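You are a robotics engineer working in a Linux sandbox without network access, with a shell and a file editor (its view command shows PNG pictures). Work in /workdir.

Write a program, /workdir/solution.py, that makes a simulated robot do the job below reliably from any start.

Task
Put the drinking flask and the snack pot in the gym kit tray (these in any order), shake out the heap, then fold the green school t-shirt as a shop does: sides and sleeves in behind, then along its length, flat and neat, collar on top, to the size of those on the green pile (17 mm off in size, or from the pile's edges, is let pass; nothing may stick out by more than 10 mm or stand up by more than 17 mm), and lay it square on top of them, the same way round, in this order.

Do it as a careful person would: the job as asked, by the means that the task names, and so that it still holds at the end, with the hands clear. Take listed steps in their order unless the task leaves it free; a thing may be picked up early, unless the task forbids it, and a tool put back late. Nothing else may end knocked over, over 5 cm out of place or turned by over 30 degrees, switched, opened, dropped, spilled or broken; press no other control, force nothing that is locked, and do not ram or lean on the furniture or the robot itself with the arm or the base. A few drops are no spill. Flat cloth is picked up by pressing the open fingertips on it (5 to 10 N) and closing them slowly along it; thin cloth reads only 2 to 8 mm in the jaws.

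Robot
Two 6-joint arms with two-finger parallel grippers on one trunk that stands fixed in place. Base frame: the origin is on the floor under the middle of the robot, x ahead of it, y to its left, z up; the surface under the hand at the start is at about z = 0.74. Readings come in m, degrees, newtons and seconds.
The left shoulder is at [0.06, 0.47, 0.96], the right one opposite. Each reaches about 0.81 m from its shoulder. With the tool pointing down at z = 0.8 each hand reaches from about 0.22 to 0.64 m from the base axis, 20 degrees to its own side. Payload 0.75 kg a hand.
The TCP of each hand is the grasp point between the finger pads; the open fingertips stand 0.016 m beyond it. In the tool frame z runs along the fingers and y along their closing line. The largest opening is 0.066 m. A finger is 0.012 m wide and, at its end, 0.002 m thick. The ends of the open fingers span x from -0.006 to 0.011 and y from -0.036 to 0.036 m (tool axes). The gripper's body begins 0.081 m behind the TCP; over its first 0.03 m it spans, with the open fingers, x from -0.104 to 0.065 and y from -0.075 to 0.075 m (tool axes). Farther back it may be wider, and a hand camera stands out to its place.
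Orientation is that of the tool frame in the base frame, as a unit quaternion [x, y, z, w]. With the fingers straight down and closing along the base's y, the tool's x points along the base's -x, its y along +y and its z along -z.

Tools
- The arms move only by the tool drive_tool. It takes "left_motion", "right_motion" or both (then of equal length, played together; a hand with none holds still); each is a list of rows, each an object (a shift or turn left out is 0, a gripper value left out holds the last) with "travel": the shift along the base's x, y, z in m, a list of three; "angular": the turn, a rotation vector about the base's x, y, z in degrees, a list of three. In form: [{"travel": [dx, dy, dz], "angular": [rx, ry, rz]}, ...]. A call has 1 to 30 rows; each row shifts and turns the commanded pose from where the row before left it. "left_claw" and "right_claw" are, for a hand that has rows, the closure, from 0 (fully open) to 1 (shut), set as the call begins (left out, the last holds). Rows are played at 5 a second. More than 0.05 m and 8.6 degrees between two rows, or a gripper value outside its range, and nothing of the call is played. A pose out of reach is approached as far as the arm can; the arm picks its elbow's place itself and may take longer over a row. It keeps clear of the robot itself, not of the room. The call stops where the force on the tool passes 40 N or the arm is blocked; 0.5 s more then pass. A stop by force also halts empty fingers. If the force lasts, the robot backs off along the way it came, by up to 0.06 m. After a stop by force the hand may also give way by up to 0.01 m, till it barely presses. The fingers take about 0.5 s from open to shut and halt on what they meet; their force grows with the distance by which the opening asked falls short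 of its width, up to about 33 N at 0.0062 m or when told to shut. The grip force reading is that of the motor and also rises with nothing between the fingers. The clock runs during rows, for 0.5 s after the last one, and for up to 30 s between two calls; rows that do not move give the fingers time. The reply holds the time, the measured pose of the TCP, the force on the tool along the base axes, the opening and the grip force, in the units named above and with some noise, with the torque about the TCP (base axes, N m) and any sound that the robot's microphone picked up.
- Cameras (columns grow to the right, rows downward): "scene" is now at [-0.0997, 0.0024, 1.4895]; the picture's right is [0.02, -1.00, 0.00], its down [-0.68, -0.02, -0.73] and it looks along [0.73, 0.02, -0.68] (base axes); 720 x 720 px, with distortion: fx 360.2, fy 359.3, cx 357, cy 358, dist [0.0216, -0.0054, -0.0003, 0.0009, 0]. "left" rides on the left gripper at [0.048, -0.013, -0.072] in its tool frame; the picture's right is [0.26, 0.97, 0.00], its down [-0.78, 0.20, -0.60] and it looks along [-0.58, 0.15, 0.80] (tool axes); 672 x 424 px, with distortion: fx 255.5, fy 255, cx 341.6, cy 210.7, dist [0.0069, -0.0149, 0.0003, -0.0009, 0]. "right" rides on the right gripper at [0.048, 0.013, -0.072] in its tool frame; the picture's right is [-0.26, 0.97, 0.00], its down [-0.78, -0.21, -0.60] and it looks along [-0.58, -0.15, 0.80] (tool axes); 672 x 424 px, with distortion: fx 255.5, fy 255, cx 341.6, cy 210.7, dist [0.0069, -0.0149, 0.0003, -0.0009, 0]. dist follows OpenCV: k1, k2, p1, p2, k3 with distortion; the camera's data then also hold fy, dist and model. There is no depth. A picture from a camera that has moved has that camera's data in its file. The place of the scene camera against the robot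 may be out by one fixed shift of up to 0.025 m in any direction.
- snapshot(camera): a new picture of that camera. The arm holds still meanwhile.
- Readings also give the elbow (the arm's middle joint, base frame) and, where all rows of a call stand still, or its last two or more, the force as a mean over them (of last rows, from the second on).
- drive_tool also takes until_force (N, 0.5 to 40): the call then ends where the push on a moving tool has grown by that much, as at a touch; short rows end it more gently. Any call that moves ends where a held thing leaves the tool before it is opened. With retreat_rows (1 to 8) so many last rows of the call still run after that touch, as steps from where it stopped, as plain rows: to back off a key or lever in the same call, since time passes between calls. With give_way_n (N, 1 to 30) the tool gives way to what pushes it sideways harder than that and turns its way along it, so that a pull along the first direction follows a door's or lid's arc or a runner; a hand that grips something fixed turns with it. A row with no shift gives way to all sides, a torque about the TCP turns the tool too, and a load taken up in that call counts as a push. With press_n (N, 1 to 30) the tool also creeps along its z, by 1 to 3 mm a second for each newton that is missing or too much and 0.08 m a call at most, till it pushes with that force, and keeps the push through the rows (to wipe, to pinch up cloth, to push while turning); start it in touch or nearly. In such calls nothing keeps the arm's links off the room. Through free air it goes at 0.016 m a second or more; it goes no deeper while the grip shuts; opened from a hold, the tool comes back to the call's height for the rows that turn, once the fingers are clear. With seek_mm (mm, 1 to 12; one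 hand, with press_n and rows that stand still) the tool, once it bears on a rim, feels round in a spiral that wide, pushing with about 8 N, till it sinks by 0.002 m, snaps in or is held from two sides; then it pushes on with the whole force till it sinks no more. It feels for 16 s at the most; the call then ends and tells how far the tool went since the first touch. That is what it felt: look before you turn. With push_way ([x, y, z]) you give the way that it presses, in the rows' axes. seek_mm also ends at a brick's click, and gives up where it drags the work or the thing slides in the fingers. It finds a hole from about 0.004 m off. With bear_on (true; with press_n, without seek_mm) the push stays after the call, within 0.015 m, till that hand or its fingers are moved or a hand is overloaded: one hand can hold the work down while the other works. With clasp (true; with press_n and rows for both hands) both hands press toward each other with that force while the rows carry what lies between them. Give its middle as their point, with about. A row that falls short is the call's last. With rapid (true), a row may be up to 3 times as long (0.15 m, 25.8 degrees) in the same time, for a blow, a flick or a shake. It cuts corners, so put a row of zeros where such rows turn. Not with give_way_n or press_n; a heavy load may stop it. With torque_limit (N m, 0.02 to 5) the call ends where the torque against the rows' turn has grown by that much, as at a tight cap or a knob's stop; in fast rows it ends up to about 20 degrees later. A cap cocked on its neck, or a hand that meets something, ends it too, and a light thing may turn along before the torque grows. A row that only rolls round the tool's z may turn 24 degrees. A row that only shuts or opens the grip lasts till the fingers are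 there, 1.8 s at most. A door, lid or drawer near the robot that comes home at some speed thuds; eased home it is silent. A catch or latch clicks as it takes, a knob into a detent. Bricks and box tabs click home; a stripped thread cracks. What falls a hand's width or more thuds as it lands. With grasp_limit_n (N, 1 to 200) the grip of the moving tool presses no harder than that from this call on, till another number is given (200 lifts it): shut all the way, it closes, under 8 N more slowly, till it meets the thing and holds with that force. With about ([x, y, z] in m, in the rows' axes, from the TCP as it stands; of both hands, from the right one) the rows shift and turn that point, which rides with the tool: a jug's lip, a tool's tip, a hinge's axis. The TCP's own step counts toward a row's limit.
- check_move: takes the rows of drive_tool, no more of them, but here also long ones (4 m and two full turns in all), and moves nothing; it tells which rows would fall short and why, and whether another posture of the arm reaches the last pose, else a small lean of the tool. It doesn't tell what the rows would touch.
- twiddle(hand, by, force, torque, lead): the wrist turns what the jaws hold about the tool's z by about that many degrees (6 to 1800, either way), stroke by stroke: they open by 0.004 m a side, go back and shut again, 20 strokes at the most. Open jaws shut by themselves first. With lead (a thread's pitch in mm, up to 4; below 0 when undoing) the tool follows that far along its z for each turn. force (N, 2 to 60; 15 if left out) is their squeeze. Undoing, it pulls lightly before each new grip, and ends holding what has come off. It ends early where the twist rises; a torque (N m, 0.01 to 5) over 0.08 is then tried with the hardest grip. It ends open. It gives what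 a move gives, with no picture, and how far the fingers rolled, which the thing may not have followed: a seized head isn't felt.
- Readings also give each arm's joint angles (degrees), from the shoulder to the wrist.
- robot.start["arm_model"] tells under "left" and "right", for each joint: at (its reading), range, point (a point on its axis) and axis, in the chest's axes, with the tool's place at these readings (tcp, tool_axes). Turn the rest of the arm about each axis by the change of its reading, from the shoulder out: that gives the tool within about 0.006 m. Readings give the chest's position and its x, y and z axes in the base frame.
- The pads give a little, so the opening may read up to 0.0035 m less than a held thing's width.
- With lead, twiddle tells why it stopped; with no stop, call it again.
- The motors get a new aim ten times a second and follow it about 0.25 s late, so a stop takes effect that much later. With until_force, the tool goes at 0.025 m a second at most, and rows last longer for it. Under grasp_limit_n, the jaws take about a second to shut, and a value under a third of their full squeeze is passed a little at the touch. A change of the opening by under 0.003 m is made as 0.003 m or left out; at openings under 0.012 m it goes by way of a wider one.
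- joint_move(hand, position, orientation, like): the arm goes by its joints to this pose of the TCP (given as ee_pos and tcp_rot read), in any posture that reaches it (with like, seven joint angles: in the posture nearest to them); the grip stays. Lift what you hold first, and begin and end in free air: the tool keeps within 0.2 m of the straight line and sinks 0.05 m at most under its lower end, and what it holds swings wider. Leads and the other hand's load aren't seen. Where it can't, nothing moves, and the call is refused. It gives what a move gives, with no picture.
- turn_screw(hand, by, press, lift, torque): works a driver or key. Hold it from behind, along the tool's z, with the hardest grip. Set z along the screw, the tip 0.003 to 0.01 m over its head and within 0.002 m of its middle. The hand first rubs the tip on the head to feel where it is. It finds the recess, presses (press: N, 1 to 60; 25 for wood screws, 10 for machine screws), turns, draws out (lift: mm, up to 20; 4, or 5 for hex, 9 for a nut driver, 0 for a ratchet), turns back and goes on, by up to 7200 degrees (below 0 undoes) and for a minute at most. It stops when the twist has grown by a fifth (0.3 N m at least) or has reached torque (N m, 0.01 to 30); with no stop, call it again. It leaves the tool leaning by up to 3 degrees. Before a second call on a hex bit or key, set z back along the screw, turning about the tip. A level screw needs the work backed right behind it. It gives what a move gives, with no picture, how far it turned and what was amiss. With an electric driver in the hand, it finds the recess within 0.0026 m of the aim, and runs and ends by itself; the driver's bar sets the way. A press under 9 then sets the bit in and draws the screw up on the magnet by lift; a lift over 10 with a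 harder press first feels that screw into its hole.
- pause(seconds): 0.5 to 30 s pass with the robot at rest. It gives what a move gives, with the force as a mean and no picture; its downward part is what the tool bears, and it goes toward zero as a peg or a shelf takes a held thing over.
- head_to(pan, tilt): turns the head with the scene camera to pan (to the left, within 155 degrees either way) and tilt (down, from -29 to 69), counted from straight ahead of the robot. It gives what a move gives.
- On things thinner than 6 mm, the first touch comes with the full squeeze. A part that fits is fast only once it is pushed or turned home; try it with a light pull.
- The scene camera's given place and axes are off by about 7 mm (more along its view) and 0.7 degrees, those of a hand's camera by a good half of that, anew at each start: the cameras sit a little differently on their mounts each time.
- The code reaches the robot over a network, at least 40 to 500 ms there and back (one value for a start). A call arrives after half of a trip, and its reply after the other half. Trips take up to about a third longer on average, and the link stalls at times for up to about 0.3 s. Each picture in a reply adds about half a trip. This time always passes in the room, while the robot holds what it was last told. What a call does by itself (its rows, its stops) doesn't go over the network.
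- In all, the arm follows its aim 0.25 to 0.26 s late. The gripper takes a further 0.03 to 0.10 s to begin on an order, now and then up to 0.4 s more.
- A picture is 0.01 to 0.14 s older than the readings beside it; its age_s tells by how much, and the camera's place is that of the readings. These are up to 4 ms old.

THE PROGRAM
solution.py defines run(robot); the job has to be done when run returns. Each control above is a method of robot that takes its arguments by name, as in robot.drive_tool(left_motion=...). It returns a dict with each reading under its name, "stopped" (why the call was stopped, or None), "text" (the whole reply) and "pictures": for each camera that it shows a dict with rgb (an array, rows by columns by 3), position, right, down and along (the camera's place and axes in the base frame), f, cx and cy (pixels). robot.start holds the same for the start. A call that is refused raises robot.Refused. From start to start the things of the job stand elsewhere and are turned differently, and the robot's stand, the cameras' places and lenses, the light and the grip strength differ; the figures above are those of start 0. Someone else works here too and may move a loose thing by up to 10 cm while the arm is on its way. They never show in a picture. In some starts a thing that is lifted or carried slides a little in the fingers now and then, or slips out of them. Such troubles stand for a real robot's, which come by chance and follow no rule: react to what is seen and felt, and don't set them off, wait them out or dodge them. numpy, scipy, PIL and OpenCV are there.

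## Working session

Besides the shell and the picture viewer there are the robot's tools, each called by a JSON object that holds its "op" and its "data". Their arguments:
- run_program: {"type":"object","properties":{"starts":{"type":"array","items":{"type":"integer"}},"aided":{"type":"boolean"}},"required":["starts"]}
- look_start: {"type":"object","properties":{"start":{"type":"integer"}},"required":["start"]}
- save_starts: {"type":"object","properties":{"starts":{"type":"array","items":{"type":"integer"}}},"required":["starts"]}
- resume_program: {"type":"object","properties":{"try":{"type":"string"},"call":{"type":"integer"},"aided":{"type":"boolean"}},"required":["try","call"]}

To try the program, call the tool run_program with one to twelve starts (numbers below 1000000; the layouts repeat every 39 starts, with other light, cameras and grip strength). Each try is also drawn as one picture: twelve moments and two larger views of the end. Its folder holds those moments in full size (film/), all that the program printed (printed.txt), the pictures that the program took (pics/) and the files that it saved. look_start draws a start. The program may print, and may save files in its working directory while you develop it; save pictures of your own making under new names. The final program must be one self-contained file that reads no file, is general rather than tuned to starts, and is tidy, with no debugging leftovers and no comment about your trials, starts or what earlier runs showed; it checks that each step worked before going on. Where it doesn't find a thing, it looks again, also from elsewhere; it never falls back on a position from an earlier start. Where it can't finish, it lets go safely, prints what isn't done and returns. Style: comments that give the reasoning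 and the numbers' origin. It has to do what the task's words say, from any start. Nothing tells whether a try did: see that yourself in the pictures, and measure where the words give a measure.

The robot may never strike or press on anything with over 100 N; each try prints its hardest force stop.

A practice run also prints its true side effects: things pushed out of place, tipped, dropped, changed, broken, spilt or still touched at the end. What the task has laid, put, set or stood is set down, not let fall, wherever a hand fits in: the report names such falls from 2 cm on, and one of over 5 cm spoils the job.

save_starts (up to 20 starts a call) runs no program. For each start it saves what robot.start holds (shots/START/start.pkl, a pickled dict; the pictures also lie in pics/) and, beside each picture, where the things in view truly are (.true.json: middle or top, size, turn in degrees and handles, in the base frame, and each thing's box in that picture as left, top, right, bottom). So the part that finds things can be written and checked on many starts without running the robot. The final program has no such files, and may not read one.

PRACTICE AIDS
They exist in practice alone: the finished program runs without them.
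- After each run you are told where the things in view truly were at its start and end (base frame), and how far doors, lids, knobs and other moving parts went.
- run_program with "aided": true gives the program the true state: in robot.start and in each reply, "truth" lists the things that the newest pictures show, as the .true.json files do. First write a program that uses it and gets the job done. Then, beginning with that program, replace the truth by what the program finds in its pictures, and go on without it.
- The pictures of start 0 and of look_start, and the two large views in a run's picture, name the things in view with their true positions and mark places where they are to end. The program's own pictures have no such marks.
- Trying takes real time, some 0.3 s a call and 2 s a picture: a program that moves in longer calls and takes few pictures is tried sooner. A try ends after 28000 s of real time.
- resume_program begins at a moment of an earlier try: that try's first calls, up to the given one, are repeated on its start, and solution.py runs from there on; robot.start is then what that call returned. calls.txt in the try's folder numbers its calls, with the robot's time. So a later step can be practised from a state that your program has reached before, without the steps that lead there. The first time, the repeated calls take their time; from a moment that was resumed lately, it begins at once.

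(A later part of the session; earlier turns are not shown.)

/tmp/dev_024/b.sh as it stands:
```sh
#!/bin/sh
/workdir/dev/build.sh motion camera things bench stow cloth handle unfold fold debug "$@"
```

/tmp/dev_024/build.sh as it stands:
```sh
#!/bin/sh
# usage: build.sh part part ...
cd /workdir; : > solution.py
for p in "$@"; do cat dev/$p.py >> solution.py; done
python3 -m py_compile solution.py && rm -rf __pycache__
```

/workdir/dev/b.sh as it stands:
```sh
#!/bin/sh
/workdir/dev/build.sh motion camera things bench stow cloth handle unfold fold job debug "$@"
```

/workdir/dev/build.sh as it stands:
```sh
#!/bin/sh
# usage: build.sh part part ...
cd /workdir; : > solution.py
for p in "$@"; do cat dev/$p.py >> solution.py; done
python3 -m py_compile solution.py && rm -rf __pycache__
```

```bash
cd /workdir; cat dev/unfold.py dev/job.py
```

```text
# ----------------------------------------------------------------------------------------------
# Shaking out the heap
# ----------------------------------------------------------------------------------------------
PACKET_WIDE, PACKET_LONG = 0.184, 0.224     # the shirts on the pile, as the head measures them
FOLD_LINE = 0.100       # where to pinch for a side fold; the crease comes to lie some 7 mm farther in
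SHOULDER_GRIP = 0.135   # from the middle line to the first grip on a shoulder, just inside its seam


def draw_out(bench):
    """The left hand lifts the shirt, shakes it and draws it across the table. What trails is the
    point farthest from the grip, so a corner of the hem or the end of a sleeve."""
    # The way is 0.15 m longer than the shirt, which pulls out a tip that has landed tucked under.
    start, end = np.array([0.28, -0.09]), np.array([0.65, 0.43])

    def over(share, height):
        return aloft("left", start + (end - start) * share, height)

    hang(bench, {"left": [over(0.2, 0.56)]}, shakes=2)
    carry(bench, {"left": [over(0, 0.53), over(0.15, 0.42), over(0.6, 0.14), over(1, 0.025)]}, speed=0.3)


def take_both_ends(bench):
    """Goes from tip to trailing tip till the shirt's whole diagonal lies between the two."""
    cloth = see_shirt(bench, 0.012)
    # On its far side the heap's outline is that of its top, with bare table at the seeming place.
    corners = [point for point in cloth.corners(0.03)[0] if cloth.inwards(point)[0] > -0.6]
    tips = sorted(corners, key=lambda point: -np.linalg.norm(point - cloth.middle)) + [cloth.nearest(SHOULDER["left"][:2])]
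    # Drawn out and less the grip, the diagonal measures 0.47 m. From a shoulder it is 0.45 m, but a
    # trailing tip is hardly ever a shoulder.
    for enough in (0.462, 0.44, 0.42, 0.40):
        tips = [point for point in tips if in_reach("left", point)]
        if not tips:
            raise Trouble("the shirt is out of reach")
        log('ONE', np.round(tips[0], 3))  #dbg
        take_hold(bench, {"left": tip_grip(cloth, tips[0])})
        draw_out(bench)
        cloth = see_shirt(bench)
        tips = cloth.tips(bench.spot("left"))
        lengths = np.linalg.norm(tips - bench.spot("left"), axis=1)
        log('strip', np.round(tips[:3], 3).tolist(), np.round(lengths[:3], 3))  #dbg
        ends = [point for point in tips[lengths > enough] if in_reach("right", point)]
        if ends:
            return take_hold(bench, {"right": tip_grip(cloth, ends[0])})
        let_go(bench, ["left"])
    raise Trouble("the heap does not come apart")


def lay_by_ends(bench):
    """Held by two points, the shirt is shaken and laid away from the robot, so that what hung lowest
    lies where both hands reach it."""
    ys = {"right": -0.14, "left": bench.span() + 0.01 - 0.14}
    hang(bench, abreast(ys, [(0.42, 0.46)]), shakes=2)
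    paths = abreast(ys, LAY[NEAR])
    paths["left"][-1][0][1] -= 0.025    # slack, or it would spring away when one hand lets go
    spread(bench, paths)


def better_grip(bench, cloth):
    """Which hand is to take which part of the shirt next, and by what grip. Held by its diagonal,
    the shirt lies doubled, and the shoulder above the held hem corner sticks out. Held by both
    sleeves, it lies open with the hem towards the robot."""
    left, right = bench.spot("left"), bench.spot("right")
    pose, misfit = cloth.pose_from_grips(left, right)
    held = dict(zip(HANDS, in_shirt(pose, [left, right])))
    log('found', round(misfit, 4), np.round(pose, 3), np.round(in_shirt(pose, [left, right]), 3).tolist())  #dbg
    low, high = sorted(HANDS, key=lambda hand: held[hand][0])
    if held[low][0] < 0.09:
        side = np.sign(held[low][1])
        hand, part, tip = high, "shoulder", on_shirt(pose, (0.382, SHOULDER_GRIP * side))
        point, inwards = cloth.nearest(tip), unit(bench.spot(low) - tip)
        # If the other half reaches over the new line between the hands, it may stay hung over it.
        line = unit(held[high] - held[low])
        shoulder, hem = (abs(wrap(bearing(spot - held[low]) - bearing(line)))
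                         for spot in (in_shirt(pose, tip), CORNERS["hem", -side][0]))
        log('clear', round(shoulder - hem))  #dbg
        safe = shoulder > hem
    else:
        tip, inner = on_shirt(pose, CORNERS["hem", np.sign(held["left"][1])])
        hand, part, point, inwards = "left", "hem", cloth.corner_near(tip, inner), unit(inner - tip)
        safe = point is not None and held[low][0] > 0.2
    if misfit > 0.011 or not safe or np.linalg.norm(point - tip) > 0.035 or not in_reach(hand, point):
        raise Trouble("the shirt does not fall open")
    return hand, part, (point, inwards, bearing(inwards))


def shake_out(bench):
    """Ends with the shirt held along one side. Returns the hand at the hem and the one at the shoulder."""
    take_both_ends(bench)
    for attempt in range(3):
        lay_by_ends(bench)
        hand, part, grip = better_grip(bench, see_shirt(bench))
        log('NEXT', hand, part, np.round(grip[0], 3))  #dbg
        let_go(bench, [hand])
        take_hold(bench, {hand: grip})
        if part == "shoulder":
            return OTHER[hand], hand
    raise Trouble("the shirt does not fall open")


# ----------------------------------------------------------------------------------------------
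# The job
# ----------------------------------------------------------------------------------------------
def lay_aside(bench):
    """Whatever cloth is held comes down on the bare table; then the hands let go and make way."""
    held = holding(bench)
    if held:
        shift = np.array([0, max(-0.08 - min(bench.spot(hand)[1] for hand in held), 0), 0])
        ends = {hand: np.clip(bench.tip(hand) + shift, (0.28, -1, 0), (0.55, 0.42, 2)) for hand in held}
        bench.move({hand: [(np.maximum(ends[hand], (0, -1, TABLE + 0.1)), None), (at(ends[hand], 0.03), None)] for hand in held})
    let_go(bench, HANDS)
    bench.park()


def fold_shirt(bench, attempts):
    for attempt in range(attempts):
        try:
            bench.pile = bench.find("pile", near=((0.38, -0.31), 0.13))
            pickle.dump(bench.pile, open('pile.pkl', 'wb'))  #dbg
            hands = shake_out(bench)
            second_side(bench, hands, *first_side(bench, *hands))
            bench.late = True  #dbg
            fold_length(bench, *turn_strip(bench, hands[1]))
            lay_on_pile(bench)
            return
        except Trouble as trouble:
            print(f"Starting again: {trouble}.")
            log('TROUBLE', trouble)  #dbg
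            if hasattr(bench, 'late'): raise  #dbg
            lay_aside(bench)
    raise Trouble("the shirt would not fold")
```

```bash
cd /workdir; cat dev/fold.py
```

```text
# ----------------------------------------------------------------------------------------------
# Folding
# ----------------------------------------------------------------------------------------------
# The shirt lies across the table, its collar at either hand.
SLIDE = 3               # newtons: enough to take the cloth along, which slides on the table as a whole


def print_faces_robot(bench):
    view, left, right = bench.look(), bench.tip("left"), bench.tip("right")
    share, drop = np.meshgrid(np.linspace(-0.2, 1.2, 100), np.linspace(-0.05, 0.40, 90))
    sheet = right + (left - right) * share[..., None] - UP * drop[..., None]
    cells = printed(view.sample(likeness(view, bench.balance, *GREEN), sheet), view.sample(view.rgb, sheet)).sum()
    log('print cells', cells)  #dbg
    return cells > 40       # the sun alone fills some 150 of these cells


def lay_by_side(bench, collar_hand, face_down, faces_robot=None):
    """Held at hem and shoulder, the shirt hangs with what lies beyond the grips folded over. It is laid
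    towards the robot or away, whichever gives the wanted face. Returns the side that lies open."""
    ys = {"right": -0.095, "left": bench.span() + 0.012 - 0.095}
    swing = 90 - bearing(bench.spot("left") - bench.spot("right"))      # the fingers turn with the fold
    out = {hand: outwards(hand, (0.45, ys[hand])) for hand in HANDS}
    yaws = {hand: out[hand] + np.clip(wrap(yaw_of(bench.wish[hand]) + swing - out[hand]), -100, 100) for hand in HANDS}
    hang(bench, abreast(ys, [(0.42, 0.46)], yaws), shakes=1)
    if faces_robot is None:
        faces_robot = print_faces_robot(bench)
    free = FAR if faces_robot == face_down else NEAR
    paths = abreast(ys, LAY[free], yaws)
    for hand in HANDS:
        paths[hand][-1][0][1] -= SIDE[hand] * 0.005
    if free == FAR and collar_hand == "right":      # laid askew, the far sleeve comes within its reach
        for (tip, _), shift in zip(paths["left"][2:], (0.02, 0.045, 0.06)):
            tip[:2] += (shift, -shift / 12)
    spread(bench, paths)
    return free


def first_side(bench, hem_hand, collar_hand):
    """Lifted face up by a fold line, the shirt lets that side and its sleeve drop behind it. It ends
    face down with them on top. Returns its picture, its pose, its open side and where the crease is."""
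    face_down, faces_robot, held = False, None, SHOULDER_GRIP
    for attempt in range(6):
        free = lay_by_side(bench, collar_hand, face_down, faces_robot)
        side = free * SIDE[collar_hand]
        hem, yaw = bench.spot(hem_hand), bearing(bench.spot(collar_hand) - bench.spot(hem_hand))
        wipe_off(bench, np.array([free, 0.0]))
        cloth, edge = see_shirt(bench), EDGE[EDGE[:, 1] * side > 0.03 - FOLD_LINE]
        pose = cloth.fit(np.r_[hem + turned((-0.015, held * side), yaw), yaw], edge)
        astray = np.mean(np.abs(cloth.gaps(on_shirt(pose, edge))) > 0.012)
        crease = (cloth.sides(pose, np.linspace(0.03, 0.36, 7)) * -side).max(1)
        log('FLAT', face_down, free, np.round(pose, 3).tolist(), 'astray', round(astray, 2), 'crease', np.round(crease, 3), 'print', len(cloth.print))  #dbg
        if astray > 0.45:
            raise Trouble("the shirt does not lie flat")
        # The print fills 1400 cells. Later on, a side that is folded in front may hide it.
        face_down = len(cloth.print) < 60 and (face_down or attempt == 0)
        if face_down and astray < 0.2 and np.abs(crease - PACKET_WIDE / 2).max() < 0.02:
            return cloth, pose, side, np.median(crease)
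        grips = {}
        for hand, end, sense in ((hem_hand, 0.0, 1), (collar_hand, 0.40, -1)):
            inwards = way(pose[2]) * sense
            line = on_shirt(pose, (end, FOLD_LINE * side)) + np.arange(-0.03, 0.04, 0.001)[:, None] * inwards
            grips[hand] = (line[np.argmax(cloth.gaps(line) < 0)], inwards, bearing(inwards))
        take_hold(bench, grips)
        face_down, faces_robot, held = not face_down, face_down == (free == NEAR), FOLD_LINE
    raise Trouble("the first side does not fold")


def second_side(bench, hands, cloth, pose, side, crease):
    """Turns the open side over by the hem's corner and the sleeve's tip. The fingers close across the
    fold, so that the cloth has only to bend at their ends, not to twist."""
    out, grips = way(pose[2] + 90) * side, {}
    for hand, part in zip(hands, ("hem", "sleeve")):
        tip, inner = on_shirt(pose, CORNERS[part, side])
        corner = cloth.corner_near(tip, inner)
        if corner is None:
            raise Trouble(f"the {part} is not where it should be")
        log('SIDE2', np.round(in_shirt(pose, corner), 3))  #dbg
        grips[hand] = (corner, unit(inner - tip), pose[2])
    take_hold(bench, grips)
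    paths = {}
    for hand, rolled in zip(hands, (-0.004, 0.016)):        # the sleeve has the other to roll over
        # Shutting, the inner finger has drawn the whole shirt after it by half the opening.
        start = bench.spot(hand)
        reach = (start - pose[:2]) @ out - (PACKET_WIDE - crease) - PINCH / 2 - rolled / 2
        paths[hand] = [(at(start - out * 2 * reach * share, rise * reach + above), None) for share, rise, above in
                       ((0.15, 0.45, 0.025), (0.5, 0.75, 0.025), (0.85, 0.4, 0.016), (1, 0, 0.012))]
    carry(bench, paths, speed=0.13, rows=[2, 3, 3, 2])
    bench.look()  #dbg
    wipe_off(bench, -out, {hand: (PARK[hand], tool(-30 * SIDE[hand])) for hand in HANDS})


def see_strip(bench, yaw):
    cloth = see_shirt(bench, 0.008)
    pose, length, widths = cloth.oblong(yaw)
    log('STRIP', np.round(pose, 3), round(length, 3), np.round(widths, 3))  #dbg
    if abs(length - SHIRT_LONG) > 0.04 or np.abs(widths - PACKET_WIDE).max() > 0.03:
        raise Trouble("the sides are not folded in neatly")
    return cloth, pose


def slide_strip(bench, pose, sense):
    """The shut fingers press on the strip and slide it round by the side `sense`, till it lies straight
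    ahead with the collar at the table's near edge."""
    start, end = on_shirt(pose, (SHIRT_LONG / 2, 0)), np.array([TABLE_X[0] + SHIRT_LONG / 2, 0.0])
    turn = wrap(180 - pose[2]) * 1.07       # soft arms and cloth give back some of it

    def hands_at(share, heights):
        yaw = pose[2] + turn * share
        # On the way its corners stay on the table and off the board.
        x = max(start[0] + (end[0] - start[0]) * share, TABLE_X[0] - 0.01 + np.abs(way(yaw)) @ (SHIRT_LONG, PACKET_WIDE) / 2)
        middle = np.array([x, end[1] + (start[1] - end[1]) * math.cos(share * math.pi / 2)])
        spots = {hand: middle + way(yaw) * 0.115 * sense * SIDE[hand] for hand in HANDS}
        return {hand: (at(spots[hand], heights[hand]),
                       tool(yaw - 135 * sense - 50 * SIDE[hand], 10, outwards(hand, spots[hand]))) for hand in HANDS}

    above, low = (hands_at(0, dict.fromkeys(HANDS, height)) for height in (0.1, 0.04))
    bench.go({hand: [above[hand], low[hand]] for hand in HANDS}, claw=1)
    bench.move({hand: [(at(low[hand][0], 0.014) - bench.lag(hand), None)] for hand in HANDS}, speed=0.06)
    bench.press(HANDS, SLIDE, rows=4)
    steps = [hands_at(share, {hand: bench.aim[hand][0][2] - TABLE for hand in HANDS}) for share in np.arange(1, 7) / 6]
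    bench.go({hand: [step[hand] for step in steps] for hand in HANDS}, speed=0.09, press_n=SLIDE, push_way=[0, 0, -1])
    bench.go({hand: [(bench.aim[hand][0] + UP * 0.09, None), (at((0.44, 0.24 * SIDE[hand]), 0.15), tool(-50 * SIDE[hand], 15))]
              for hand in HANDS}, claw=closure(PINCH))


def hem_grips(cloth, pose):
    sides = cloth.sides(pose, [0.04])[0]
    return {hand: (on_shirt(pose, (0, side + 0.02 * SIDE[hand])), way(pose[2]), pose[2] + 90) for hand, side in zip(HANDS, sides)}


def turn_strip(bench, collar_hand):
    """Both hands reach both of its ends only if it lies straight ahead. Returns its picture and pose."""
    sense = SIDE[collar_hand]
    cloth, pose = see_strip(bench, 90 * sense)
    for attempt in range(3):
        slide_strip(bench, pose, sense)
        cloth, pose = see_strip(bench, 180 * sense)
        if abs(wrap(pose[2] - 180)) < 8 and all(in_reach(hand, point + inwards * INSET)
                                                for hand, (point, inwards, _) in hem_grips(cloth, pose).items()):
            return cloth, pose
    raise Trouble("the shirt does not slide into place")


def fold_length(bench, cloth, pose):
    """The hem goes over onto the shoulders, so the sleeves stay flat where they lie."""
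    take_hold(bench, hem_grips(cloth, pose))
    frame = from_other_end(pose, SHIRT_LONG)
    # Drawn out a little first, the strip lies taut and leaves room at the platform for the next grip.
    drawn = np.mean([in_shirt(frame, bench.spot(hand))[0] for hand in HANDS]) + 0.035
    reach = SHIRT_LONG - (INSET + PINCH / 2) - PACKET_LONG - 0.010      # the crease takes up 10 mm
    end = drawn - 2 * reach - 0.010
    stations = [(drawn, 0.025)] + [(end + reach * ahead, reach * rise + 0.022) for ahead, rise in
                                   ((1.7, 0.55), (1.1, 0.78), (0.5, 0.58), (0.15, 0.24), (0, 0))]
    half = bench.span() / 2
    paths = {}
    for hand in HANDS:
        turns = [None] + [tool(frame[2] - SIDE[hand] * yaw, lean) for yaw, lean in ((65, 40), (80, 32), (95, 26), (105, 24), (110, 24))]
        paths[hand] = [(at(on_shirt(frame, (ahead, half * SIDE[hand])), height), turn) for (ahead, height), turn in zip(stations, turns)]
    carry(bench, {hand: path[:3] for hand, path in paths.items()}, speed=0.14); bench.look()  #dbg
    paths = {hand: path[3:] for hand, path in paths.items()}  #dbg
    carry(bench, paths, speed=0.14)
    bench.look()  #dbg
    wipe_off(bench, -way(frame[2]), {hand: (at((0.34, 0.19 * SIDE[hand]), 0.13), side_turn(hand, 0, 0, 15)) for hand in HANDS})


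def side_turn(hand, yaw, roll, lean, towards=None):
    """The tool's turn for holding a side edge, one finger above and one below it. `roll` runs from
    0 to 180 degrees as the cloth is turned over."""
    return tool(yaw - SIDE[hand] * (180 - roll), lean, yaw - 90 * SIDE[hand] if towards is None else towards)


HELD_FROM_END, HELD_IN = 0.070, 0.020       # the side grips: from the collar's end, and in from the edge


def take_packet(bench):
    """The hands take the face-down packet by its sides, where they get both hem and shoulders."""
    cloth = see_shirt(bench, 0.012)
    pose, length, widths = cloth.oblong(180)
    pose = from_other_end(pose, length)
    log('PACKET', np.round(pose, 3), round(length, 3), np.round(widths, 3))  #dbg
    if abs(length - PACKET_LONG) > 0.03 or np.abs(widths - PACKET_WIDE).max() > 0.03:
        raise Trouble("the length is not folded neatly")
    sides = dict(zip(("right", "left"), cloth.sides(pose, [HELD_FROM_END])[0]))
    poses = {hand: (on_shirt(pose, (HELD_FROM_END, sides[hand] - HELD_IN * SIDE[hand])), side_turn(hand, pose[2], 0, 12))
             for hand in HANDS}
    if len(pinch(bench, poses, 0.06, floor=0.008)) < 2:
        raise Trouble("the fingers get no hold of the folded shirt")
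    bench.picture("left"); bench.picture("right"); bench.look()  #dbg
    return pose, length


def lay_on_pile(bench):
    """Lifted by its open end, the packet hangs with its flaps locked in. Its crease is set on the
    pile's near edge and the collar laid down away from the robot, which turns it face up."""
    pose, length = take_packet(bench)
    hanging, half = length - HELD_FROM_END, bench.span() / 2
    start = np.r_[(bench.spot("left") + bench.spot("right")) / 2, pose[2]]

    def hands_at(frame, ahead, height, roll, lean):
        spots = {hand: on_shirt(frame, (ahead, half * SIDE[hand])) for hand in HANDS}
        # The left arm is nearly at its full length over the pile, and must point the way it reaches.
        towards = {"right": None, "left": outwards("left", spots["left"]) if frame is not start else None}
        return {hand: (at(spots[hand], height), side_turn(hand, frame[2], roll, lean, towards[hand])) for hand in HANDS}

    def follow(steps, speed):
        carry(bench, {hand: [step[hand] for step in steps] for hand in HANDS}, speed=speed)

    over = PILE_TALL + BOARD + hanging + 0.045
    follow([hands_at(start, 0.01, 0.06, 25, 30), hands_at(start, 0.07, 0.14, 60, 45), hands_at(start, 0.07, over, 90, 50)], 0.13)
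    seen, fit = locate(bench.look(), bench.balance, "pile", bench.pile, 0.13)
    if fit > FOUND and np.linalg.norm(seen[:2] - bench.pile[:2]) > 0.012:
        bench.pile = seen
    crease = np.r_[on_shirt(bench.pile, (-length / 2, 0)), bench.pile[2]]

    def arc(frame, angle, slack=0.0, lean=58):
        ahead, rise = way(angle) * (hanging - 0.01 - slack)
        return hands_at(frame, 0.01 + ahead, PILE_TALL + BOARD + 0.01 + rise, 180 - angle, lean)

    # Where the left hand falls short, the packet is laid a little askew and let go a little higher.
    for ease in np.arange(0, 5, 0.1):
        askew, angle = crease + (0, 0.004 * min(ease, 1), 3 * ease), 8 + 8 * min(ease, 1)
        leans = [lean for lean in range(52, 68) if reachable("left", *arc(askew, angle, 0, lean)["left"])]
        if leans:
            break
    else:
        raise Trouble("the pile is out of the left hand's reach")
    log('EASE', round(ease, 1), leans, 'pile', np.round(bench.pile, 3), 'half', round(half, 3))  #dbg
    follow([hands_at(askew, 0.01, over, 90, 55)], 0.14)
    bench.look()  #dbg
    follow([arc(askew, 90, 0.012), arc(askew, 65, 0.012), arc(askew, 40, 0.010)], 0.1)
    bench.look()  #dbg
    follow([arc(askew, angle + 8, 0.005, leans[-1]), arc(askew, angle, 0, leans[-1])], 0.07)
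    bench.look(); bench.picture("left"); bench.picture("right")  #dbg
    for hand in HANDS:
        if hand == "right":
            carry(bench, {hand: [arc(crease, 8)[hand]]}, speed=0.04)
        let_go(bench, [hand], 0.028)
        back = bench.aim[hand][0] - bench.turn(hand).apply(UP) * (0.06, 0.06, 0.04)
        bench.go({hand: [(back, None), (back + UP * 0.05, None)]}, speed=0.12)
        bench.look()  #dbg
    bench.go({"left": [(at((0.38, -0.02), 0.12), tool(-90, 35))], "right": [(PARK["right"] + (0, -0.13, 0), tool(0))]}, claw=0)
    bench.look(); bench.picture("left")  #dbg
```

```bash
cd /workdir; cat dev/bench.py dev/handle.py dev/debug.py
```

```text
# ----------------------------------------------------------------------------------------------
# The robot at its table
# ----------------------------------------------------------------------------------------------
PARK = {"left": at((0.33, 0.40), 0.22), "right": at((0.33, -0.42), 0.22)}   # hides nothing from the head
BOARD_SIDE = ((0.52, -0.28), 0.28)      # where the right hand can work: middle and radius
FOUND = 0.35                            # least outline fit; things in full view reach 0.5 to 0.9


def closure(opening):
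    return 1 - min(opening / 0.066, 1)


class Bench(Arms):
    """The arms together with the head camera, which is calibrated on their own fingertips."""

    def __init__(self, robot):
        super().__init__(robot)
        self.fix, self.balance, self.hand_balance = np.zeros(6), np.ones(3), np.ones(3)
        self.pile = None

    def look(self):
        return View(self.picture("scene"), self.fix)

    def lag(self, hand):
        """How far the soft arm rests from its command."""
        return self.tip(hand) - self.aim[hand][0]

    def go(self, paths, **options):
        """A move that has to arrive."""
        stop = self.move(paths, **options)
        if stop:
            raise Trouble(f"a move was stopped: {stop}")

    def spot(self, hand):
        return self.tip(hand)[:2]

    def span(self):
        return np.linalg.norm(self.spot("left") - self.spot("right"))

    def press(self, hands, force, rows, **options):
        """Feels down for what is below. The command creeps on under the tips, by 1 mm for 1.2 N."""
        stop = self.move({hand: [(None, None)] for hand in hands}, rows=[rows],
                         press_n=force, push_way=[0, 0, -1], **options)
        for hand in hands:
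            self.aim[hand] = (np.r_[self.aim[hand][0][:2], self.tip(hand)[2] - force / 1200], self.aim[hand][1])
        return stop

    def grip(self, hands, opening, rows=4):
        """The rows move by a hair: in still ones the robot waits up to 5 s on fingers that creep."""
        return self.move({hand: [(self.aim[hand][0] - UP * 0.0011 * (1 - row % 2), None) for row in range(rows)]
                          for hand in hands}, claw=closure(opening))

    def park(self, hands=HANDS):
        """Straight up off whatever is below, then aside."""
        self.go({hand: [(at(self.aim[hand][0], max(self.aim[hand][0][2] - TABLE, 0.14)), None),
                        (PARK[hand], tool())] for hand in hands}, claw=0)

    def calibrate(self):
        """The head camera's data are out by up to 5 cm on the table. The fingertips, held just over
        its bare parts, near and far, tie the picture to the arms."""
        self.reply = self.robot.head_to(pan=0, tilt=45)
        stations = [{"left": (0.29, 0.37), "right": (0.28, -0.10)}, {"left": (0.56, 0.38), "right": (0.47, -0.12)}]
        facing = tool(0, -15)       # leant towards the head, the fingers are seen at full length
        shots = []
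        for aside in (0, 0.02, -0.02):
            for station in stations:
                self.go({hand: [(at(self.aim[hand][0], max(self.aim[hand][0][2] - TABLE, 0.15)), None),
                                (at(np.add(xy, (-abs(aside), aside)), 0.15), facing),
                                (at(np.add(xy, (-abs(aside), aside)), 0.02), None)]
                         for hand, xy in station.items()}, claw=0)
                picture = self.picture("scene")
                shots += [(hand, View(picture), self.tip(hand), self.turn(hand), self.opening(hand)) for hand in HANDS]
            sightings = see_fingertips(shots)
            if len(sightings) >= 4:
                fix, offset, misses = fit_camera(picture, sightings)
                if np.sum(misses < 2) >= 4:
                    self.fix, self.offset, self.balance = fix, offset, table_grey(View(picture, fix))
                    self.hand_balance = table_grey(View(self.picture("right")))
                    for hand in HANDS:
                        self.aim[hand] = (self.aim[hand][0] + offset[hand], self.aim[hand][1])
                    return
        raise Trouble("the head camera does not find the fingertips")

    def hand_view(self, hand):
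        return View(self.picture(hand), np.r_[self.offset[hand], 0, 0, 0])

    def find(self, name, view=None, near=BOARD_SIDE, least=FOUND):
        """The pose of a solid thing. What the head misses, hidden or washed out by the light, the right
        hand's camera looks for too. Then the arms move, and both look again."""
        for station in (at((0.50, -0.28), 0.17), PARK["right"], at((0.46, -0.15), 0.2), None):
            view = view or self.look()
            pose, fit = locate(view, self.balance, name, *near)
            if fit > least:
                return pose
            close = self.hand_view("right")
            pose, fit = locate(close, self.hand_balance, name, *near)
            if fit > FOUND:
                # That camera's aim is out by some degrees; the tray, seen by both, tells how much.
                (here, first), (there, second) = (locate(*camera, "tray", *BOARD_SIDE)
                                                  for camera in ((view, self.balance), (close, self.hand_balance)))
                agreed = min(first, second) > FOUND and np.linalg.norm(here[:2] - there[:2]) < 0.04
                return pose + (here - there) * agreed
            if station is not None:
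                self.go({hand: [(self.aim[hand][0] + UP * 0.05, None), end]
                         for hand, end in zip(HANDS, ((PARK["left"], tool()), (station, tool(0, 10))))})
            view, near = None, BOARD_SIDE
        raise Trouble(f"the {name} is not to be seen")

    def see_from_hand(self, hand, colour, around):
        """Where the open or holding hand's own camera sees the middle of this colour, near the point
        `around` and on its level; None if it doesn't. The gap between the fingers, found in the same
        picture, takes out the error of the camera's mount."""
        view, turn = self.hand_view(hand), self.turn(hand)
        if self.opening(hand) > 0.06:
            across = np.linspace(-0.044, 0.044, 177)
            line = self.tip(hand) + turn.apply(np.c_[0 * across - FINGER_EDGE, across, 0 * across - 0.012])
            rise = ndimage.gaussian_filter1d(np.log(view.sample(view.rgb, line[None])[0].max(1) + 20.0), 2, order=1)
            view.place -= turn.apply((0, (across[np.argmax(rise[:45])] + across[132 + np.argmin(rise[132:])]) / 2, 0))
        ground = np.asarray(around) + np.c_[square(0.06, 0.002), np.zeros(61 * 61)]
        weights = view.sample(likeness(view, self.hand_balance, *colour), ground[None])[0]
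        return weights @ ground / weights.sum() if weights.sum() > 60 else None


# ----------------------------------------------------------------------------------------------
# Handling cloth
# ----------------------------------------------------------------------------------------------
NEAR_EDGE = 0.25        # nearer than this, an upright gripper would meet the robot's own platform
PINCH_REACH = 0.70      # from the shoulder; farther out the fingers lean too much for a firm pinch
HOLDS, FIRM = 0.0008, 0.002     # empty jaws read 0, a pinch of front and back together 2.4 mm or more
PINCH, INSET = 0.04, 0.016      # the opening for a pinch, and how far in from the edge its middle lies
ASIDE = {"left": (0.33, 0.36), "right": (0.33, -0.32)}      # from here the hands hide none of the shirt
# The hands' stations (x, height) that lay a hanging shirt with its lower end NEAR or FAR.
NEAR, FAR = 1, -1
LAY = {NEAR: [(0.26, 0.42), (0.28, 0.32), (0.37, 0.18), (0.49, 0.07), (0.605, 0.012)],
       FAR: [(0.63, 0.42), (0.61, 0.32), (0.52, 0.18), (0.40, 0.07), (0.28, 0.012)]}


def in_reach(hand, xy):
    return xy[0] > NEAR_EDGE and np.linalg.norm(xy - SHOULDER[hand][:2]) < PINCH_REACH


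def pinch_turn(hand, xy, yaw):
    """The tool's turn for a pinch: both fingertips level, closing as nearly across `yaw` as the
    reach allows."""
    out = outwards(hand, xy)
    options = [(abs(wrap(out + aside - yaw, 180)) + 0.2 * abs(aside) + lean + 2 * max(lean - 30, 0), out + aside, lean)
               for aside in range(-90, 91, 6) for lean in range(0, 51, 2)]
    for _, yaw, lean in sorted(options):
        if xy[0] > NEAR_EDGE + 0.002 * lean * way(yaw)[0]:
            turn = tool(yaw, lean)
            if all(reachable(hand, at(xy, height), turn) for height in (-0.01, 0.02)):
                return turn
    raise Trouble("the cloth is out of reach")


def pinch(bench, poses, opening, floor=0.0):
    """Presses the open fingertips on the cloth and shuts them. poses: {hand: (xy, turn)}.
    Returns the hands that hold cloth."""
    bench.go({hand: [(at(bench.aim[hand][0], max(bench.aim[hand][0][2] - TABLE, 0.07)), None),
                     (at(xy, floor + 0.09), turn), (at(xy, floor + 0.03), None)] for hand, (xy, turn) in poses.items()},
             claw=closure(opening))
    # The tips touch at a reading up to 7 mm off the table's height, so the last bit goes by feel.
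    bench.move({hand: [(at(xy, floor + 0.008) - bench.lag(hand), None)] for hand, (xy, _) in poses.items()}, speed=0.06)
    bench.press(poses, 7, rows=5)
    for attempt in range(3):
        bench.grip(poses, 0, rows=6)
        if all(bench.opening(hand) < 0.02 for hand in poses):
            break
    return [hand for hand in holding(bench, poses) if bench.opening(hand) > FIRM]


def take_hold(bench, grips):
    """Pinches the cloth's edge. grips: {hand: (point on the edge, way inwards, yaw)}. A hand that
    gets too little tries again, wider and farther in."""
    for attempt in range(3):
        spots = {hand: point + inwards * (INSET + 0.006 * attempt) for hand, (point, inwards, _) in grips.items()}
        got = pinch(bench, {hand: (spots[hand], pinch_turn(hand, spots[hand], grips[hand][2])) for hand in grips},
                    PINCH + 0.005 * attempt)
        grips = {hand: grip for hand, grip in grips.items() if hand not in got}
        if not grips:
            return
        log('MISSED', list(grips))  #dbg
        let_go(bench, grips)
    raise Trouble("the fingers get no hold of the cloth")


def tip_grip(cloth, point):
    inwards = cloth.inwards(point)
    return point, inwards, bearing(inwards)


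def holding(bench, hands=HANDS):
    return [hand for hand in hands if HOLDS < bench.opening(hand) < 0.025]


def carry(bench, paths, **options):
    """A move at whose end all its hands must still hold the cloth."""
    bench.go(paths, **options)
    if len(holding(bench, paths)) < len(paths):
        raise Trouble("the shirt has slipped from the fingers")


def let_go(bench, hands, opening=0.03):
    for attempt in range(4):            # a gripper may start late
        hands = [hand for hand in hands if bench.opening(hand) < opening - 0.004]
        if hands:
            bench.grip(hands, opening + 0.001 * attempt, rows=3)


def wipe_off(bench, direction, ends=None):
    """The fingers open a little and leave sideways, which lays down the cloth that stood between them."""
    let_go(bench, HANDS, 0.016)
    ends = ends or {hand: aloft(hand, ASIDE[hand], 0.15) for hand in HANDS}
    bench.go({hand: [(bench.aim[hand][0] + np.r_[direction * 0.025, rise], None) for rise in (0.02, 0.08)] + [ends[hand]]
              for hand in HANDS})


def aloft(hand, xy, height, yaw=None):
    """A way point whose tool leans outwards the more the higher and farther it is, which keeps the
    wrist bent by some 35 degrees and the elbow well short of straight."""
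    lean = 115 * height + 120 * max(np.linalg.norm(xy - SHOULDER[hand][:2]) - 0.52, 0)
    return at(xy, height), tool(outwards(hand, xy) if yaw is None else yaw, lean, outwards(hand, xy))


def abreast(ys, stations, yaws=None):
    """Paths through the stations (x, height) that keep each hand at its y."""
    return {hand: [aloft(hand, (x, ys[hand]), height, yaws and yaws[hand]) for x, height in stations] for hand in HANDS}


def hang(bench, paths, shakes):
    """Lifts the shirt along these paths and shakes it out."""
    carry(bench, {hand: [(bench.aim[hand][0] + UP * 0.09, None)] + path for hand, path in paths.items()})
    carry(bench, {hand: [(bench.aim[hand][0] - UP * 0.1, None), (None, None),
                         (bench.aim[hand][0], None), (None, None)] * shakes for hand in paths}, speed=0.7, rapid=True)


def spread(bench, paths):
    """Swings the hanging shirt out, so that its lower end lands first, and draws it flat."""
    carry(bench, paths, speed=0.7, rows=[2, 2, 2, 3, 4], rapid=True)

# ---- development only
import os, time, pickle, sys
START=int(os.getcwd().split('start')[-1].split('_')[0]) if 'start' in os.path.basename(os.getcwd()) else 0
_T0=time.time(); _LOG=open('log.txt','a') if 'runs' in os.getcwd() else sys.stdout
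TRUTH=[None]; PICS=[]
def log(*a):
    print(*a,file=_LOG,flush=True)
def truth(name='green school t-shirt'):
    t=[x for x in (TRUTH[0] or []) if x['name']==name]
    return t[0] if t else None
_move=Arms.move; _pic=Arms.picture; _NCALL=[0]
def _caller():
    f=sys._getframe(2)
    while f.f_code.co_name in('go','carry','follow'): f=f.f_back
    return f
def _lmove(s,paths,*a,**k):
    stop=_move(s,paths,*a,**k); r=s.reply
    o='[%4.0f|%5.1f] %s'%(time.time()-_T0,r['clock'],(_caller()).f_code.co_name[:12].ljust(12))
    for h in paths:
        z=s.turn(h).apply(UP)
        o+=' %s %s e=%s l=%.0f F=%s w=%.1f'%(h[0].upper(),np.round(s.tip(h),3),np.round((s.tip(h)-s.aim[h][0])*1000).astype(int),np.degrees(np.arccos(min(-z[2],1))),np.round(r[h+'_contact_force']).astype(int),r[h+'_width']*1000)
    ex=[l for l in r['text'].split('\n') if not l.startswith(('left_','right_','clock','chest','head','left joints allow','right joints allow','stops so far'))]
    log(o,*ex); _state(s)
    return stop
def _lpic(s,camera):
    r=s.robot.snapshot(camera=camera); TRUTH[0]=r.get('truth') or TRUTH[0]; t=truth()
    f=sorted(x for x in os.listdir('pics') if x.endswith(camera+'.png'))
    f=f[-1] if f else '?'
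    log('  pic',f,*((t['own_corners'],t.get('neck'),'open',t['lies_open'],'top',t['top_z']) if t and camera=='scene' else ()))
    PICS.append(dict(file=f,reply={k:v for k,v in s.reply.items() if k not in('pictures','truth')},truth=TRUTH[0],aim={h:(s.aim[h][0],s.aim[h][1].as_quat()) for h in HANDS},wish={h:s.wish[h].as_quat() for h in HANDS}))
    pickle.dump(PICS,open('pics.pkl','wb')); _state(s)
    return r['pictures'][camera]
Arms.move=_lmove; Arms.picture=_lpic

_locate=locate
def locate(view,balance,name,near,within):
    p,q=_locate(view,balance,name,near,within)
    N={'pot':'snack pot','flask':'drinking flask','tray':'gym kit tray','pile':'folded green t-shirt'}
    t=truth(N.get(name))
    log('  locate',name,np.round(p,3),'q=%.2f'%q,*(('err',np.round((p[:2]-t['centre'][:2])*1000)) if t else ()))
    return p,q
def guarded(f):
    def run(robot):
        try: f(robot)
        except Exception as e:
            import traceback; log(traceback.format_exc()); print('ERR',repr(e)[:100])
    return run
def resumed(robot,run_dir):
    """dev: a Bench in the state of an earlier run at this moment"""
    d='/workdir/runs/'+run_dir; now=robot.start['clock']; log('resume at',now,sorted(robot.start)[:4])
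    b=Bench(robot)
    b.fix,b.offset,b.balance,b.hand_balance=pickle.load(open(d+'/cal.pkl','rb'))[:4]
    pickle.dump((b.fix,b.offset,b.balance,b.hand_balance),open('cal.pkl','wb'))
    if os.path.exists(d+'/pile.pkl'): b.pile=pickle.load(open(d+'/pile.pkl','rb')); pickle.dump(b.pile,open('pile.pkl','wb'))
    if os.path.exists(d+'/states.pkl'): S=pickle.load(open(d+'/states.pkl','rb'))
    else: S=[dict(p,clock=p['reply']['clock']) for p in pickle.load(open(d+'/pics.pkl','rb'))]
    p=[p for p in S if p['clock']<=now+0.05][-1]
    for h in HANDS:
        b.aim[h]=(p['aim'][h][0],Rotation.from_quat(p['aim'][h][1])); b.wish[h]=Rotation.from_quat(p['wish'][h]) if 'wish' in p else b.aim[h][1]
    STATES.append(p)
    return b
STATES=[]
def _state(s):
    STATES.append(dict(clock=s.reply['clock'],aim={h:(s.aim[h][0],s.aim[h][1].as_quat()) for h in HANDS},wish={h:s.wish[h].as_quat() for h in HANDS}))
    pickle.dump(STATES,open('states.pkl','wb'))
```

```bash
cd /workdir; cat dev/cloth.py dev/stow.py; cat dev/lg.sh; ls runs | tail -30
```

```text
# ----------------------------------------------------------------------------------------------
# Seeing the shirt
# ----------------------------------------------------------------------------------------------
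CELL = 0.002
PLAN = np.stack(np.meshgrid(np.arange(0.19, 0.93, CELL), np.arange(-0.46, 0.52, CELL), indexing="ij"), -1)


def from_plan(cells):
    return PLAN[0, 0] + np.asarray(cells, float) * CELL


def to_plan(points):
    return (np.asarray(points, float) - PLAN[0, 0]) / CELL


def resampled(ring, step):
    """Evenly spaced points round a closed outline."""
    ring = np.vstack([ring, ring[:1]])
    run = np.r_[0, np.cumsum(np.linalg.norm(np.diff(ring, axis=0), axis=1))]
    return np.stack([np.interp(np.arange(0, run[-1], step), run, part) for part in ring.T], -1)


# The flat shirt, measured in the head's picture: (up from the hem, to the left of the middle line).
# Hem corner, armpit, the sleeve's two corners, shoulder and the neck's point.
HALF = np.array([(0, 0.154), (0.24, 0.158), (0.232, 0.198), (0.322, 0.255), (0.376, 0.147), (0.42, 0.051)])
SHIRT_LONG = HALF[-1, 0]
EDGE = resampled(np.vstack([HALF, (0.40, 0), HALF[::-1] * (1, -1)]), 0.004)
# The corners that it is handled by, each with a point 3 cm in along the corner's bisector.
CORNERS = {(name, side): np.array([tip, tip + 0.03 * way(inwards)]) * (1, side) for side in (1, -1)
           for name, tip, inwards in (("hem", HALF[0], -45), ("sleeve", HALF[3], -105))}


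def printed(green, rgb):
    """The yellow sun and the white letters: holes in the green that hold far more red than it does."""
    cloth = green > 0.5
    red = rgb[..., 0].astype(float)
    return ndimage.binary_fill_holes(cloth) & ~cloth & (red > min(2 * np.median(np.r_[red[cloth], 0]) + 20, 235))


class Cloth:
    """The shirt as the head sees it, drawn from straight above as if it were `height` thick."""

    def __init__(self, view, balance, pile, height=0.005):
        ground = np.dstack([PLAN, np.full(PLAN.shape[:2], TABLE + height)])
        green = likeness(view, balance, *GREEN)
        if pile is not None:
            hull = cv2.convexHull(view.pixel(placed(box(PILE_LONG + 0.02, PILE_WIDE + 0.02, 0, PILE_TALL), pile))
                                  .astype(np.int32))
            cv2.fillConvexPoly(green, hull, 0)
        self.green = view.sample(green, ground)
        self.rgb = view.sample(view.rgb, ground)
        parts, count = ndimage.label(ndimage.binary_closing(self.green > 0.5, iterations=2))
        sizes = np.bincount(parts.ravel(), minlength=2)[1:]
        self.mask = ndimage.binary_fill_holes(parts == 1 + np.argmax(sizes))
        self.area = self.mask.sum() * CELL ** 2
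        if self.area < 0.008:
            raise Trouble("the shirt is not to be seen")
        self.points = PLAN[self.mask]
        self.outside = (ndimage.distance_transform_edt(~self.mask) - ndimage.distance_transform_edt(self.mask)) * CELL
        self.middle = self.points.mean(0)
        self.print = PLAN[printed(self.green, self.rgb) & self.mask]
        outline = max(cv2.findContours(self.mask.astype(np.uint8), cv2.RETR_EXTERNAL, cv2.CHAIN_APPROX_NONE)[0], key=len)
        self.outline = resampled(ndimage.gaussian_filter1d(from_plan(outline[:, 0, ::-1]), 1.5, axis=0, mode="wrap"), CELL)

    def inwards(self, point, radius=0.04):
        """From a point of the outline into the cloth."""
        return unit(self.points[np.linalg.norm(self.points - point, axis=1) < radius].mean(0) - point)

    def corners(self, radius=0.04):
        """The outline's points where the cloth fills under 140 degrees of a circle round them."""
        disc = cv2.getStructuringElement(cv2.MORPH_ELLIPSE, (2 * round(radius / CELL) + 1,) * 2).astype(np.float32)
        filled = cv2.filter2D(self.mask.astype(np.float32), -1, disc / disc.sum())
        angles = 360 * ndimage.map_coordinates(filled, to_plan(self.outline).T, order=1)
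        sharpest = (angles == ndimage.minimum_filter1d(angles, 31, mode="wrap")) & (angles < 140)
        return self.outline[sharpest], angles[sharpest]

    def tips(self, point):
        """The outline's points that lie farther from `point` than their neighbours, farthest first."""
        far = np.linalg.norm(self.outline - point, axis=1)
        peaks = np.flatnonzero(far == ndimage.maximum_filter1d(far, 41, mode="wrap"))
        return self.outline[peaks[np.argsort(-far[peaks])]]

    def corner_near(self, tip, inner):
        """The outline's corner that is expected at `tip`, pointing away from `inner`; or None."""
        near = self.outline[np.linalg.norm(self.outline - tip, axis=1) < 0.035]
        return near[np.argmax(near @ (tip - inner))] if len(near) else None

    def pose_from_grips(self, left, right):
        """Laid down from two grips, the shirt lies doubled along the line between them. The pair of
        points on its edge that best explains the outline tells which part lies where. Returns
        the pose of the part that reaches farthest towards the robot, and the mean misfit."""
        span, across = np.linalg.norm(left - right), unit(left - right)
        bins = np.arange(0.07, span - 0.04, 0.01)

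        def free_edge(points, start, line):
            edge = np.zeros(len(bins) + 1)
            np.maximum.at(edge, np.digitize((points - start) @ line, bins), np.abs(beside(points, start, line)))
            return edge[1:-1]

        def misfit(pair):
            line = unit(pair[0] - pair[1])
            gaps = free_edge(EDGE, pair.mean(0) - line * span / 2, line) - seen
            # The crease may have rolled by some 2 cm either way.
            return np.minimum(np.abs(gaps - np.clip(np.median(gaps), -0.02, 0.03)), 0.03).mean()

        seen = free_edge(self.points, right, across)
        grips = np.array([point + unit((0.22, 0) - point) * 0.018 for point in EDGE[::2]])
        pairs = [np.array([first, second]) for first in grips[grips[:, 1] >= 0] for second in grips
                 if -0.025 < np.linalg.norm(first - second) - min(span, 0.48) < 0.05]
        pair = min(pairs, key=misfit)
        error, depths = misfit(pair), beside(EDGE, pair[1], unit(pair[0] - pair[1]))
        if depths.max() > -depths.min():
            pair = pair * (1, -1)
        yaw = bearing(across) - bearing(pair[0] - pair[1])
        pose = np.r_[(left + right) / 2 - turned(pair.mean(0), yaw), yaw]
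        return self.fit(pose, EDGE[beside(on_shirt(pose, EDGE), right, across) < -0.06]), error

    def gaps(self, points):
        """How far these points lie outside the cloth."""
        return ndimage.map_coordinates(self.outside, to_plan(points).T, order=1, mode="nearest")

    def fit(self, pose, edge=EDGE):
        """The pose near this one that lays these points of the flat shirt's edge on the outline."""
        for scale in (0.02, 0.005):
            pose = pose + optimize.least_squares(lambda step: self.gaps(on_shirt(pose + step, edge)), np.zeros(3),
                                                 loss="cauchy", f_scale=scale, x_scale=(0.01, 0.01, 3)).x
        return pose

    def nearest(self, point):
        return self.outline[np.argmin(np.linalg.norm(self.outline - point, axis=1))]

    def sides(self, pose, stations):
        """How far the cloth reaches to the right and left of the pose's line, at each station along it."""
        along, aside = in_shirt(pose, self.points).T
        bands = [aside[np.abs(along - station) < 0.012] for station in stations]
        return np.array([(band.min(), band.max()) if len(band) else (0, 0) for band in bands]) + (-CELL / 2, CELL / 2)

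    def oblong(self, yaw):
        """The shirt with its sides folded in, its collar roughly towards `yaw`: the pose of the middle of
        its straight end, its length, and its widths from that end to the collar."""
        pose = np.r_[self.middle, yaw]
        for _ in range(3):
            along, aside = in_shirt(pose, self.points).T
            # A corner that stands up seems to lie farther off, so the middle one of five ends counts.
            first = np.median([np.min(along[np.abs(aside - band) < 0.01], initial=along.mean())
                               for band in np.linspace(-0.06, 0.06, 5)]) - CELL / 2
            last = np.percentile(along, 99.9)
            stations = np.linspace(first + 0.04, last - 0.04, 7)
            sides = self.sides(pose, stations)
            slope, aside = np.polyfit(stations - first, sides.mean(1), 1)
            pose = np.r_[on_shirt(pose, (first, aside)), pose[2] + math.degrees(slope)]
        return pose, last - first, sides[:, 1] - sides[:, 0]


def beside(points, start, line):
    """How far the points lie to the right of this line."""
    return (points - start) @ (line[1], -line[0])


def on_shirt(pose, points):
    """Where points of the flat shirt lie; its pose is the middle of the hem and the collar's bearing."""
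    return pose[:2] + np.asarray(points) @ np.array([way(pose[2]), way(pose[2] + 90)])


def in_shirt(pose, points):
    return (np.asarray(points)[..., :2] - pose[:2]) @ np.array([way(pose[2]), way(pose[2] + 90)]).T


def from_other_end(pose, length):
    return np.r_[on_shirt(pose, (length, 0)), wrap(pose[2] + 180)]


def see_shirt(bench, height=0.005):
    return Cloth(bench.look(), bench.balance, bench.pile, height)


# ----------------------------------------------------------------------------------------------
# The flask and the pot go in the tray
# ----------------------------------------------------------------------------------------------
# For each thing: its width in the jaws, the height of the grip, the height of its colour's top, how
# far it can slide down in the fingers and still be held, and its place in the tray (ahead, left). So staggered, the two leave room for the open fingers and
# neither hides the other from the head. The flask is held above its middle, where it hangs upright
# even if it turns between the pads.
STOWED = {"pot": (POT_WIDE, 0.024, POT_TALL, 0.022, (-0.024, -0.008)),
          "flask": (FLASK_WIDE, 0.071, FLASK_BLUE, 0.048, (0.036, 0.024))}
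STOW_LEAN = 22          # lifts the far side of the gripper's body over the flask
OVER_ALL = 0.15         # fingertips this high clear the flask and hide nothing below from the head
RISING_LAG = 0.017      # a rising arm comes to rest about this much below its command
GLIMPSED = 0.15         # least outline fit of a thing that is tipped or half hidden


def turned(offset, yaw):
    return offset[0] * way(yaw) + offset[1] * way(yaw + 90)


def in_tray(pose, tray):
    ahead, left = turned(pose[:2] - tray[:2], -tray[2])
    return abs(ahead) < TRAY_LONG / 2 and abs(left) < TRAY_WIDE / 2


def stow(bench, hand="right"):
    """Ends only when both are seen in the tray, with the hand away."""
    for attempt in range(8):
        bench.park()
        view = bench.look()
        tray = bench.find("tray", view)
        poses = {name: bench.find(name, view, least=GLIMPSED) for name in STOWED}
        left_out = [name for name in STOWED if not in_tray(poses[name], tray)]
        if not left_out:
            return
        for name in left_out:
            taken = take(bench, hand, name, poses[name])
            if taken:
                set_down(bench, hand, name, *taken)
            back = bench.tip(hand) - bench.turn(hand).apply(UP) * 0.08
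            bench.go({hand: [(back, None), (at(back, OVER_ALL + RISING_LAG), None)]}, claw=None if taken else 0)
            if not taken:
                break
    raise Trouble("the flask and the pot are not both in the tray")


def take(bench, hand, name, pose):
    """Grips the thing and returns its pose and the tray's, or None. Both are looked for once more
    from above the thing, as someone may have moved them."""
    width, grip_height, top, _, _ = STOWED[name]
    for attempt in range(4):
        yaw = outwards(hand, pose) if name == "flask" else pose[2]
        turn = within_reach(hand, at(pose, 0.06), tool(yaw, STOW_LEAN))
        if turn is None:
            raise Trouble(f"the {name} is out of reach")
        along, across = turn.apply(UP), turn.apply((0, 1, 0))
        tip = at(pose, BOARD + grip_height) + along * TCP_TO_TIP
        above = tip + along * (TABLE + OVER_ALL - tip[2]) / along[2]
        bench.go({hand: [(above, turn)]}, claw=0)
        view = bench.look()
        before, pose, tray = pose, bench.find(name, view, least=GLIMPSED), bench.find("tray", view)
        if (np.linalg.norm(pose[:2] - before[:2]) < 0.012 and np.allclose(bench.aim[hand][0], above)
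                and (name == "flask" or abs(wrap(pose[2] - yaw, 180)) < 10)):
            break
    else:
        return None
    tip[:2] += pose[:2] - before[:2]
    # The fingers pass the thing by 8 mm a side, so the hand's camera lines them up from just above it.
    close = tip + along * (TABLE + BOARD + top + 0.018 - tip[2]) / along[2]
    if bench.move({hand: [(close - bench.lag(hand) * (1, 1, 0), None)]}, speed=0.15):
        return None
    seen = bench.see_from_hand(hand, SHAPES[name][0], at(pose, BOARD + top - (0.02 if name == "flask" else 0)))
    if seen is None:
        return None
    tip += across * ((seen - tip) @ across)
    aside = across * ((tip - bench.tip(hand)) @ across)
    stop = bench.move({hand: [(bench.aim[hand][0] + aside, None), (tip - bench.lag(hand) * (1, 1, 0), None)]}, speed=0.08)
    off = bench.tip(hand) - tip
    if stop or off[2] > 0.012 or abs(off @ across) > 0.008:       # a finger has landed on it
        return None
    bench.grip([hand], 0, rows=6)
    return (pose, tray) if abs(bench.opening(hand) - width) < 0.007 else None


def set_down(bench, hand, name, pose, tray):
    """Carries the held thing over the wall, high enough even if it slides, and stands it in its place."""
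    width, _, top, slide, place = STOWED[name]
    gripped, turn, lift = bench.tip(hand), bench.aim[hand][1], TRAY_TALL + slide + 0.005
    if bench.move({hand: [(gripped + UP * (lift + RISING_LAG), None)]}, speed=0.12):
        return
    high = gripped[2] + lift - bench.lag(hand)[2]
    for attempt in range(3):
        if name == "pot":
            turn = Rotation.from_euler("z", tray[2] - yaw_of(turn), degrees=True) * turn
        spot = tray[:2] + turned(place, tray[2]) + gripped[:2] - pose[:2]
        if bench.move({hand: [(np.r_[bench.aim[hand][0][:2], high], None), (np.r_[spot, high], turn)]}, speed=0.12):
            return
        # The hand hides much of the tray now, so only a clear sight of it elsewhere counts.
        seen, fit = locate(bench.look(), bench.balance, "tray", tray, 0.13)
        if fit < FOUND or np.linalg.norm(seen[:2] - tray[:2]) < 0.012:
            break
        tray = seen
    # How low it hangs is not known, so it goes down by feel from where it could first touch.
    low = np.r_[spot, gripped[2] + TRAY_FLOOR + slide] - bench.lag(hand) * (1, 1, 0)
    if bench.move({hand: [(np.r_[low[:2], bench.aim[hand][0][2]], None), (low, None)]}, speed=0.08):
        return
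    for attempt in range(5):
        before = bench.tip(hand)[2]
        bench.press([hand], 3, rows=8)
        if before - bench.tip(hand)[2] < 0.004 or bench.tip(hand)[2] < gripped[2] + TRAY_FLOOR + 0.002:
            break
    bench.grip([hand], width + 0.013)
#!/bin/sh
# lg.sh run start [from] [width] : compact log
sed -n "/${3:-.}/,\$p" /workdir/runs/$1_start$2/log.txt | sed 's/^\[ *[0-9]*|/[/; s/  */ /g; s/\[ /[/g; s/ \]/]/g; s/\([^0-9]\)0\./\1./g; s/_scene.png.* open/ open/' | cut -c1-${4:-150}
008_start43
008_start51
008_start53
008_start58
008_start74
009_start40
010_start39
011_start0
012_start39
012_start40
012_start42
012_start43
012_start58
012_start74
013_start40
014_start40
015_start40
015_start43
016_start43
017_start43
018_start43
019_start43
020_start43
021_start43
022_start43
023_start43
024_start44
024_start46
027_start44
027_start46
```

```bash
cd /workdir; dev/b.sh m1; python3 -c "import ast;ast.parse(open('solution.py').read())"; wc -l solution.py; nproc; uptime
```

```text
1380 solution.py
2
 21:37:30 up  7:08,  0 users,  load average: 0.23, 0.11, 0.04
```

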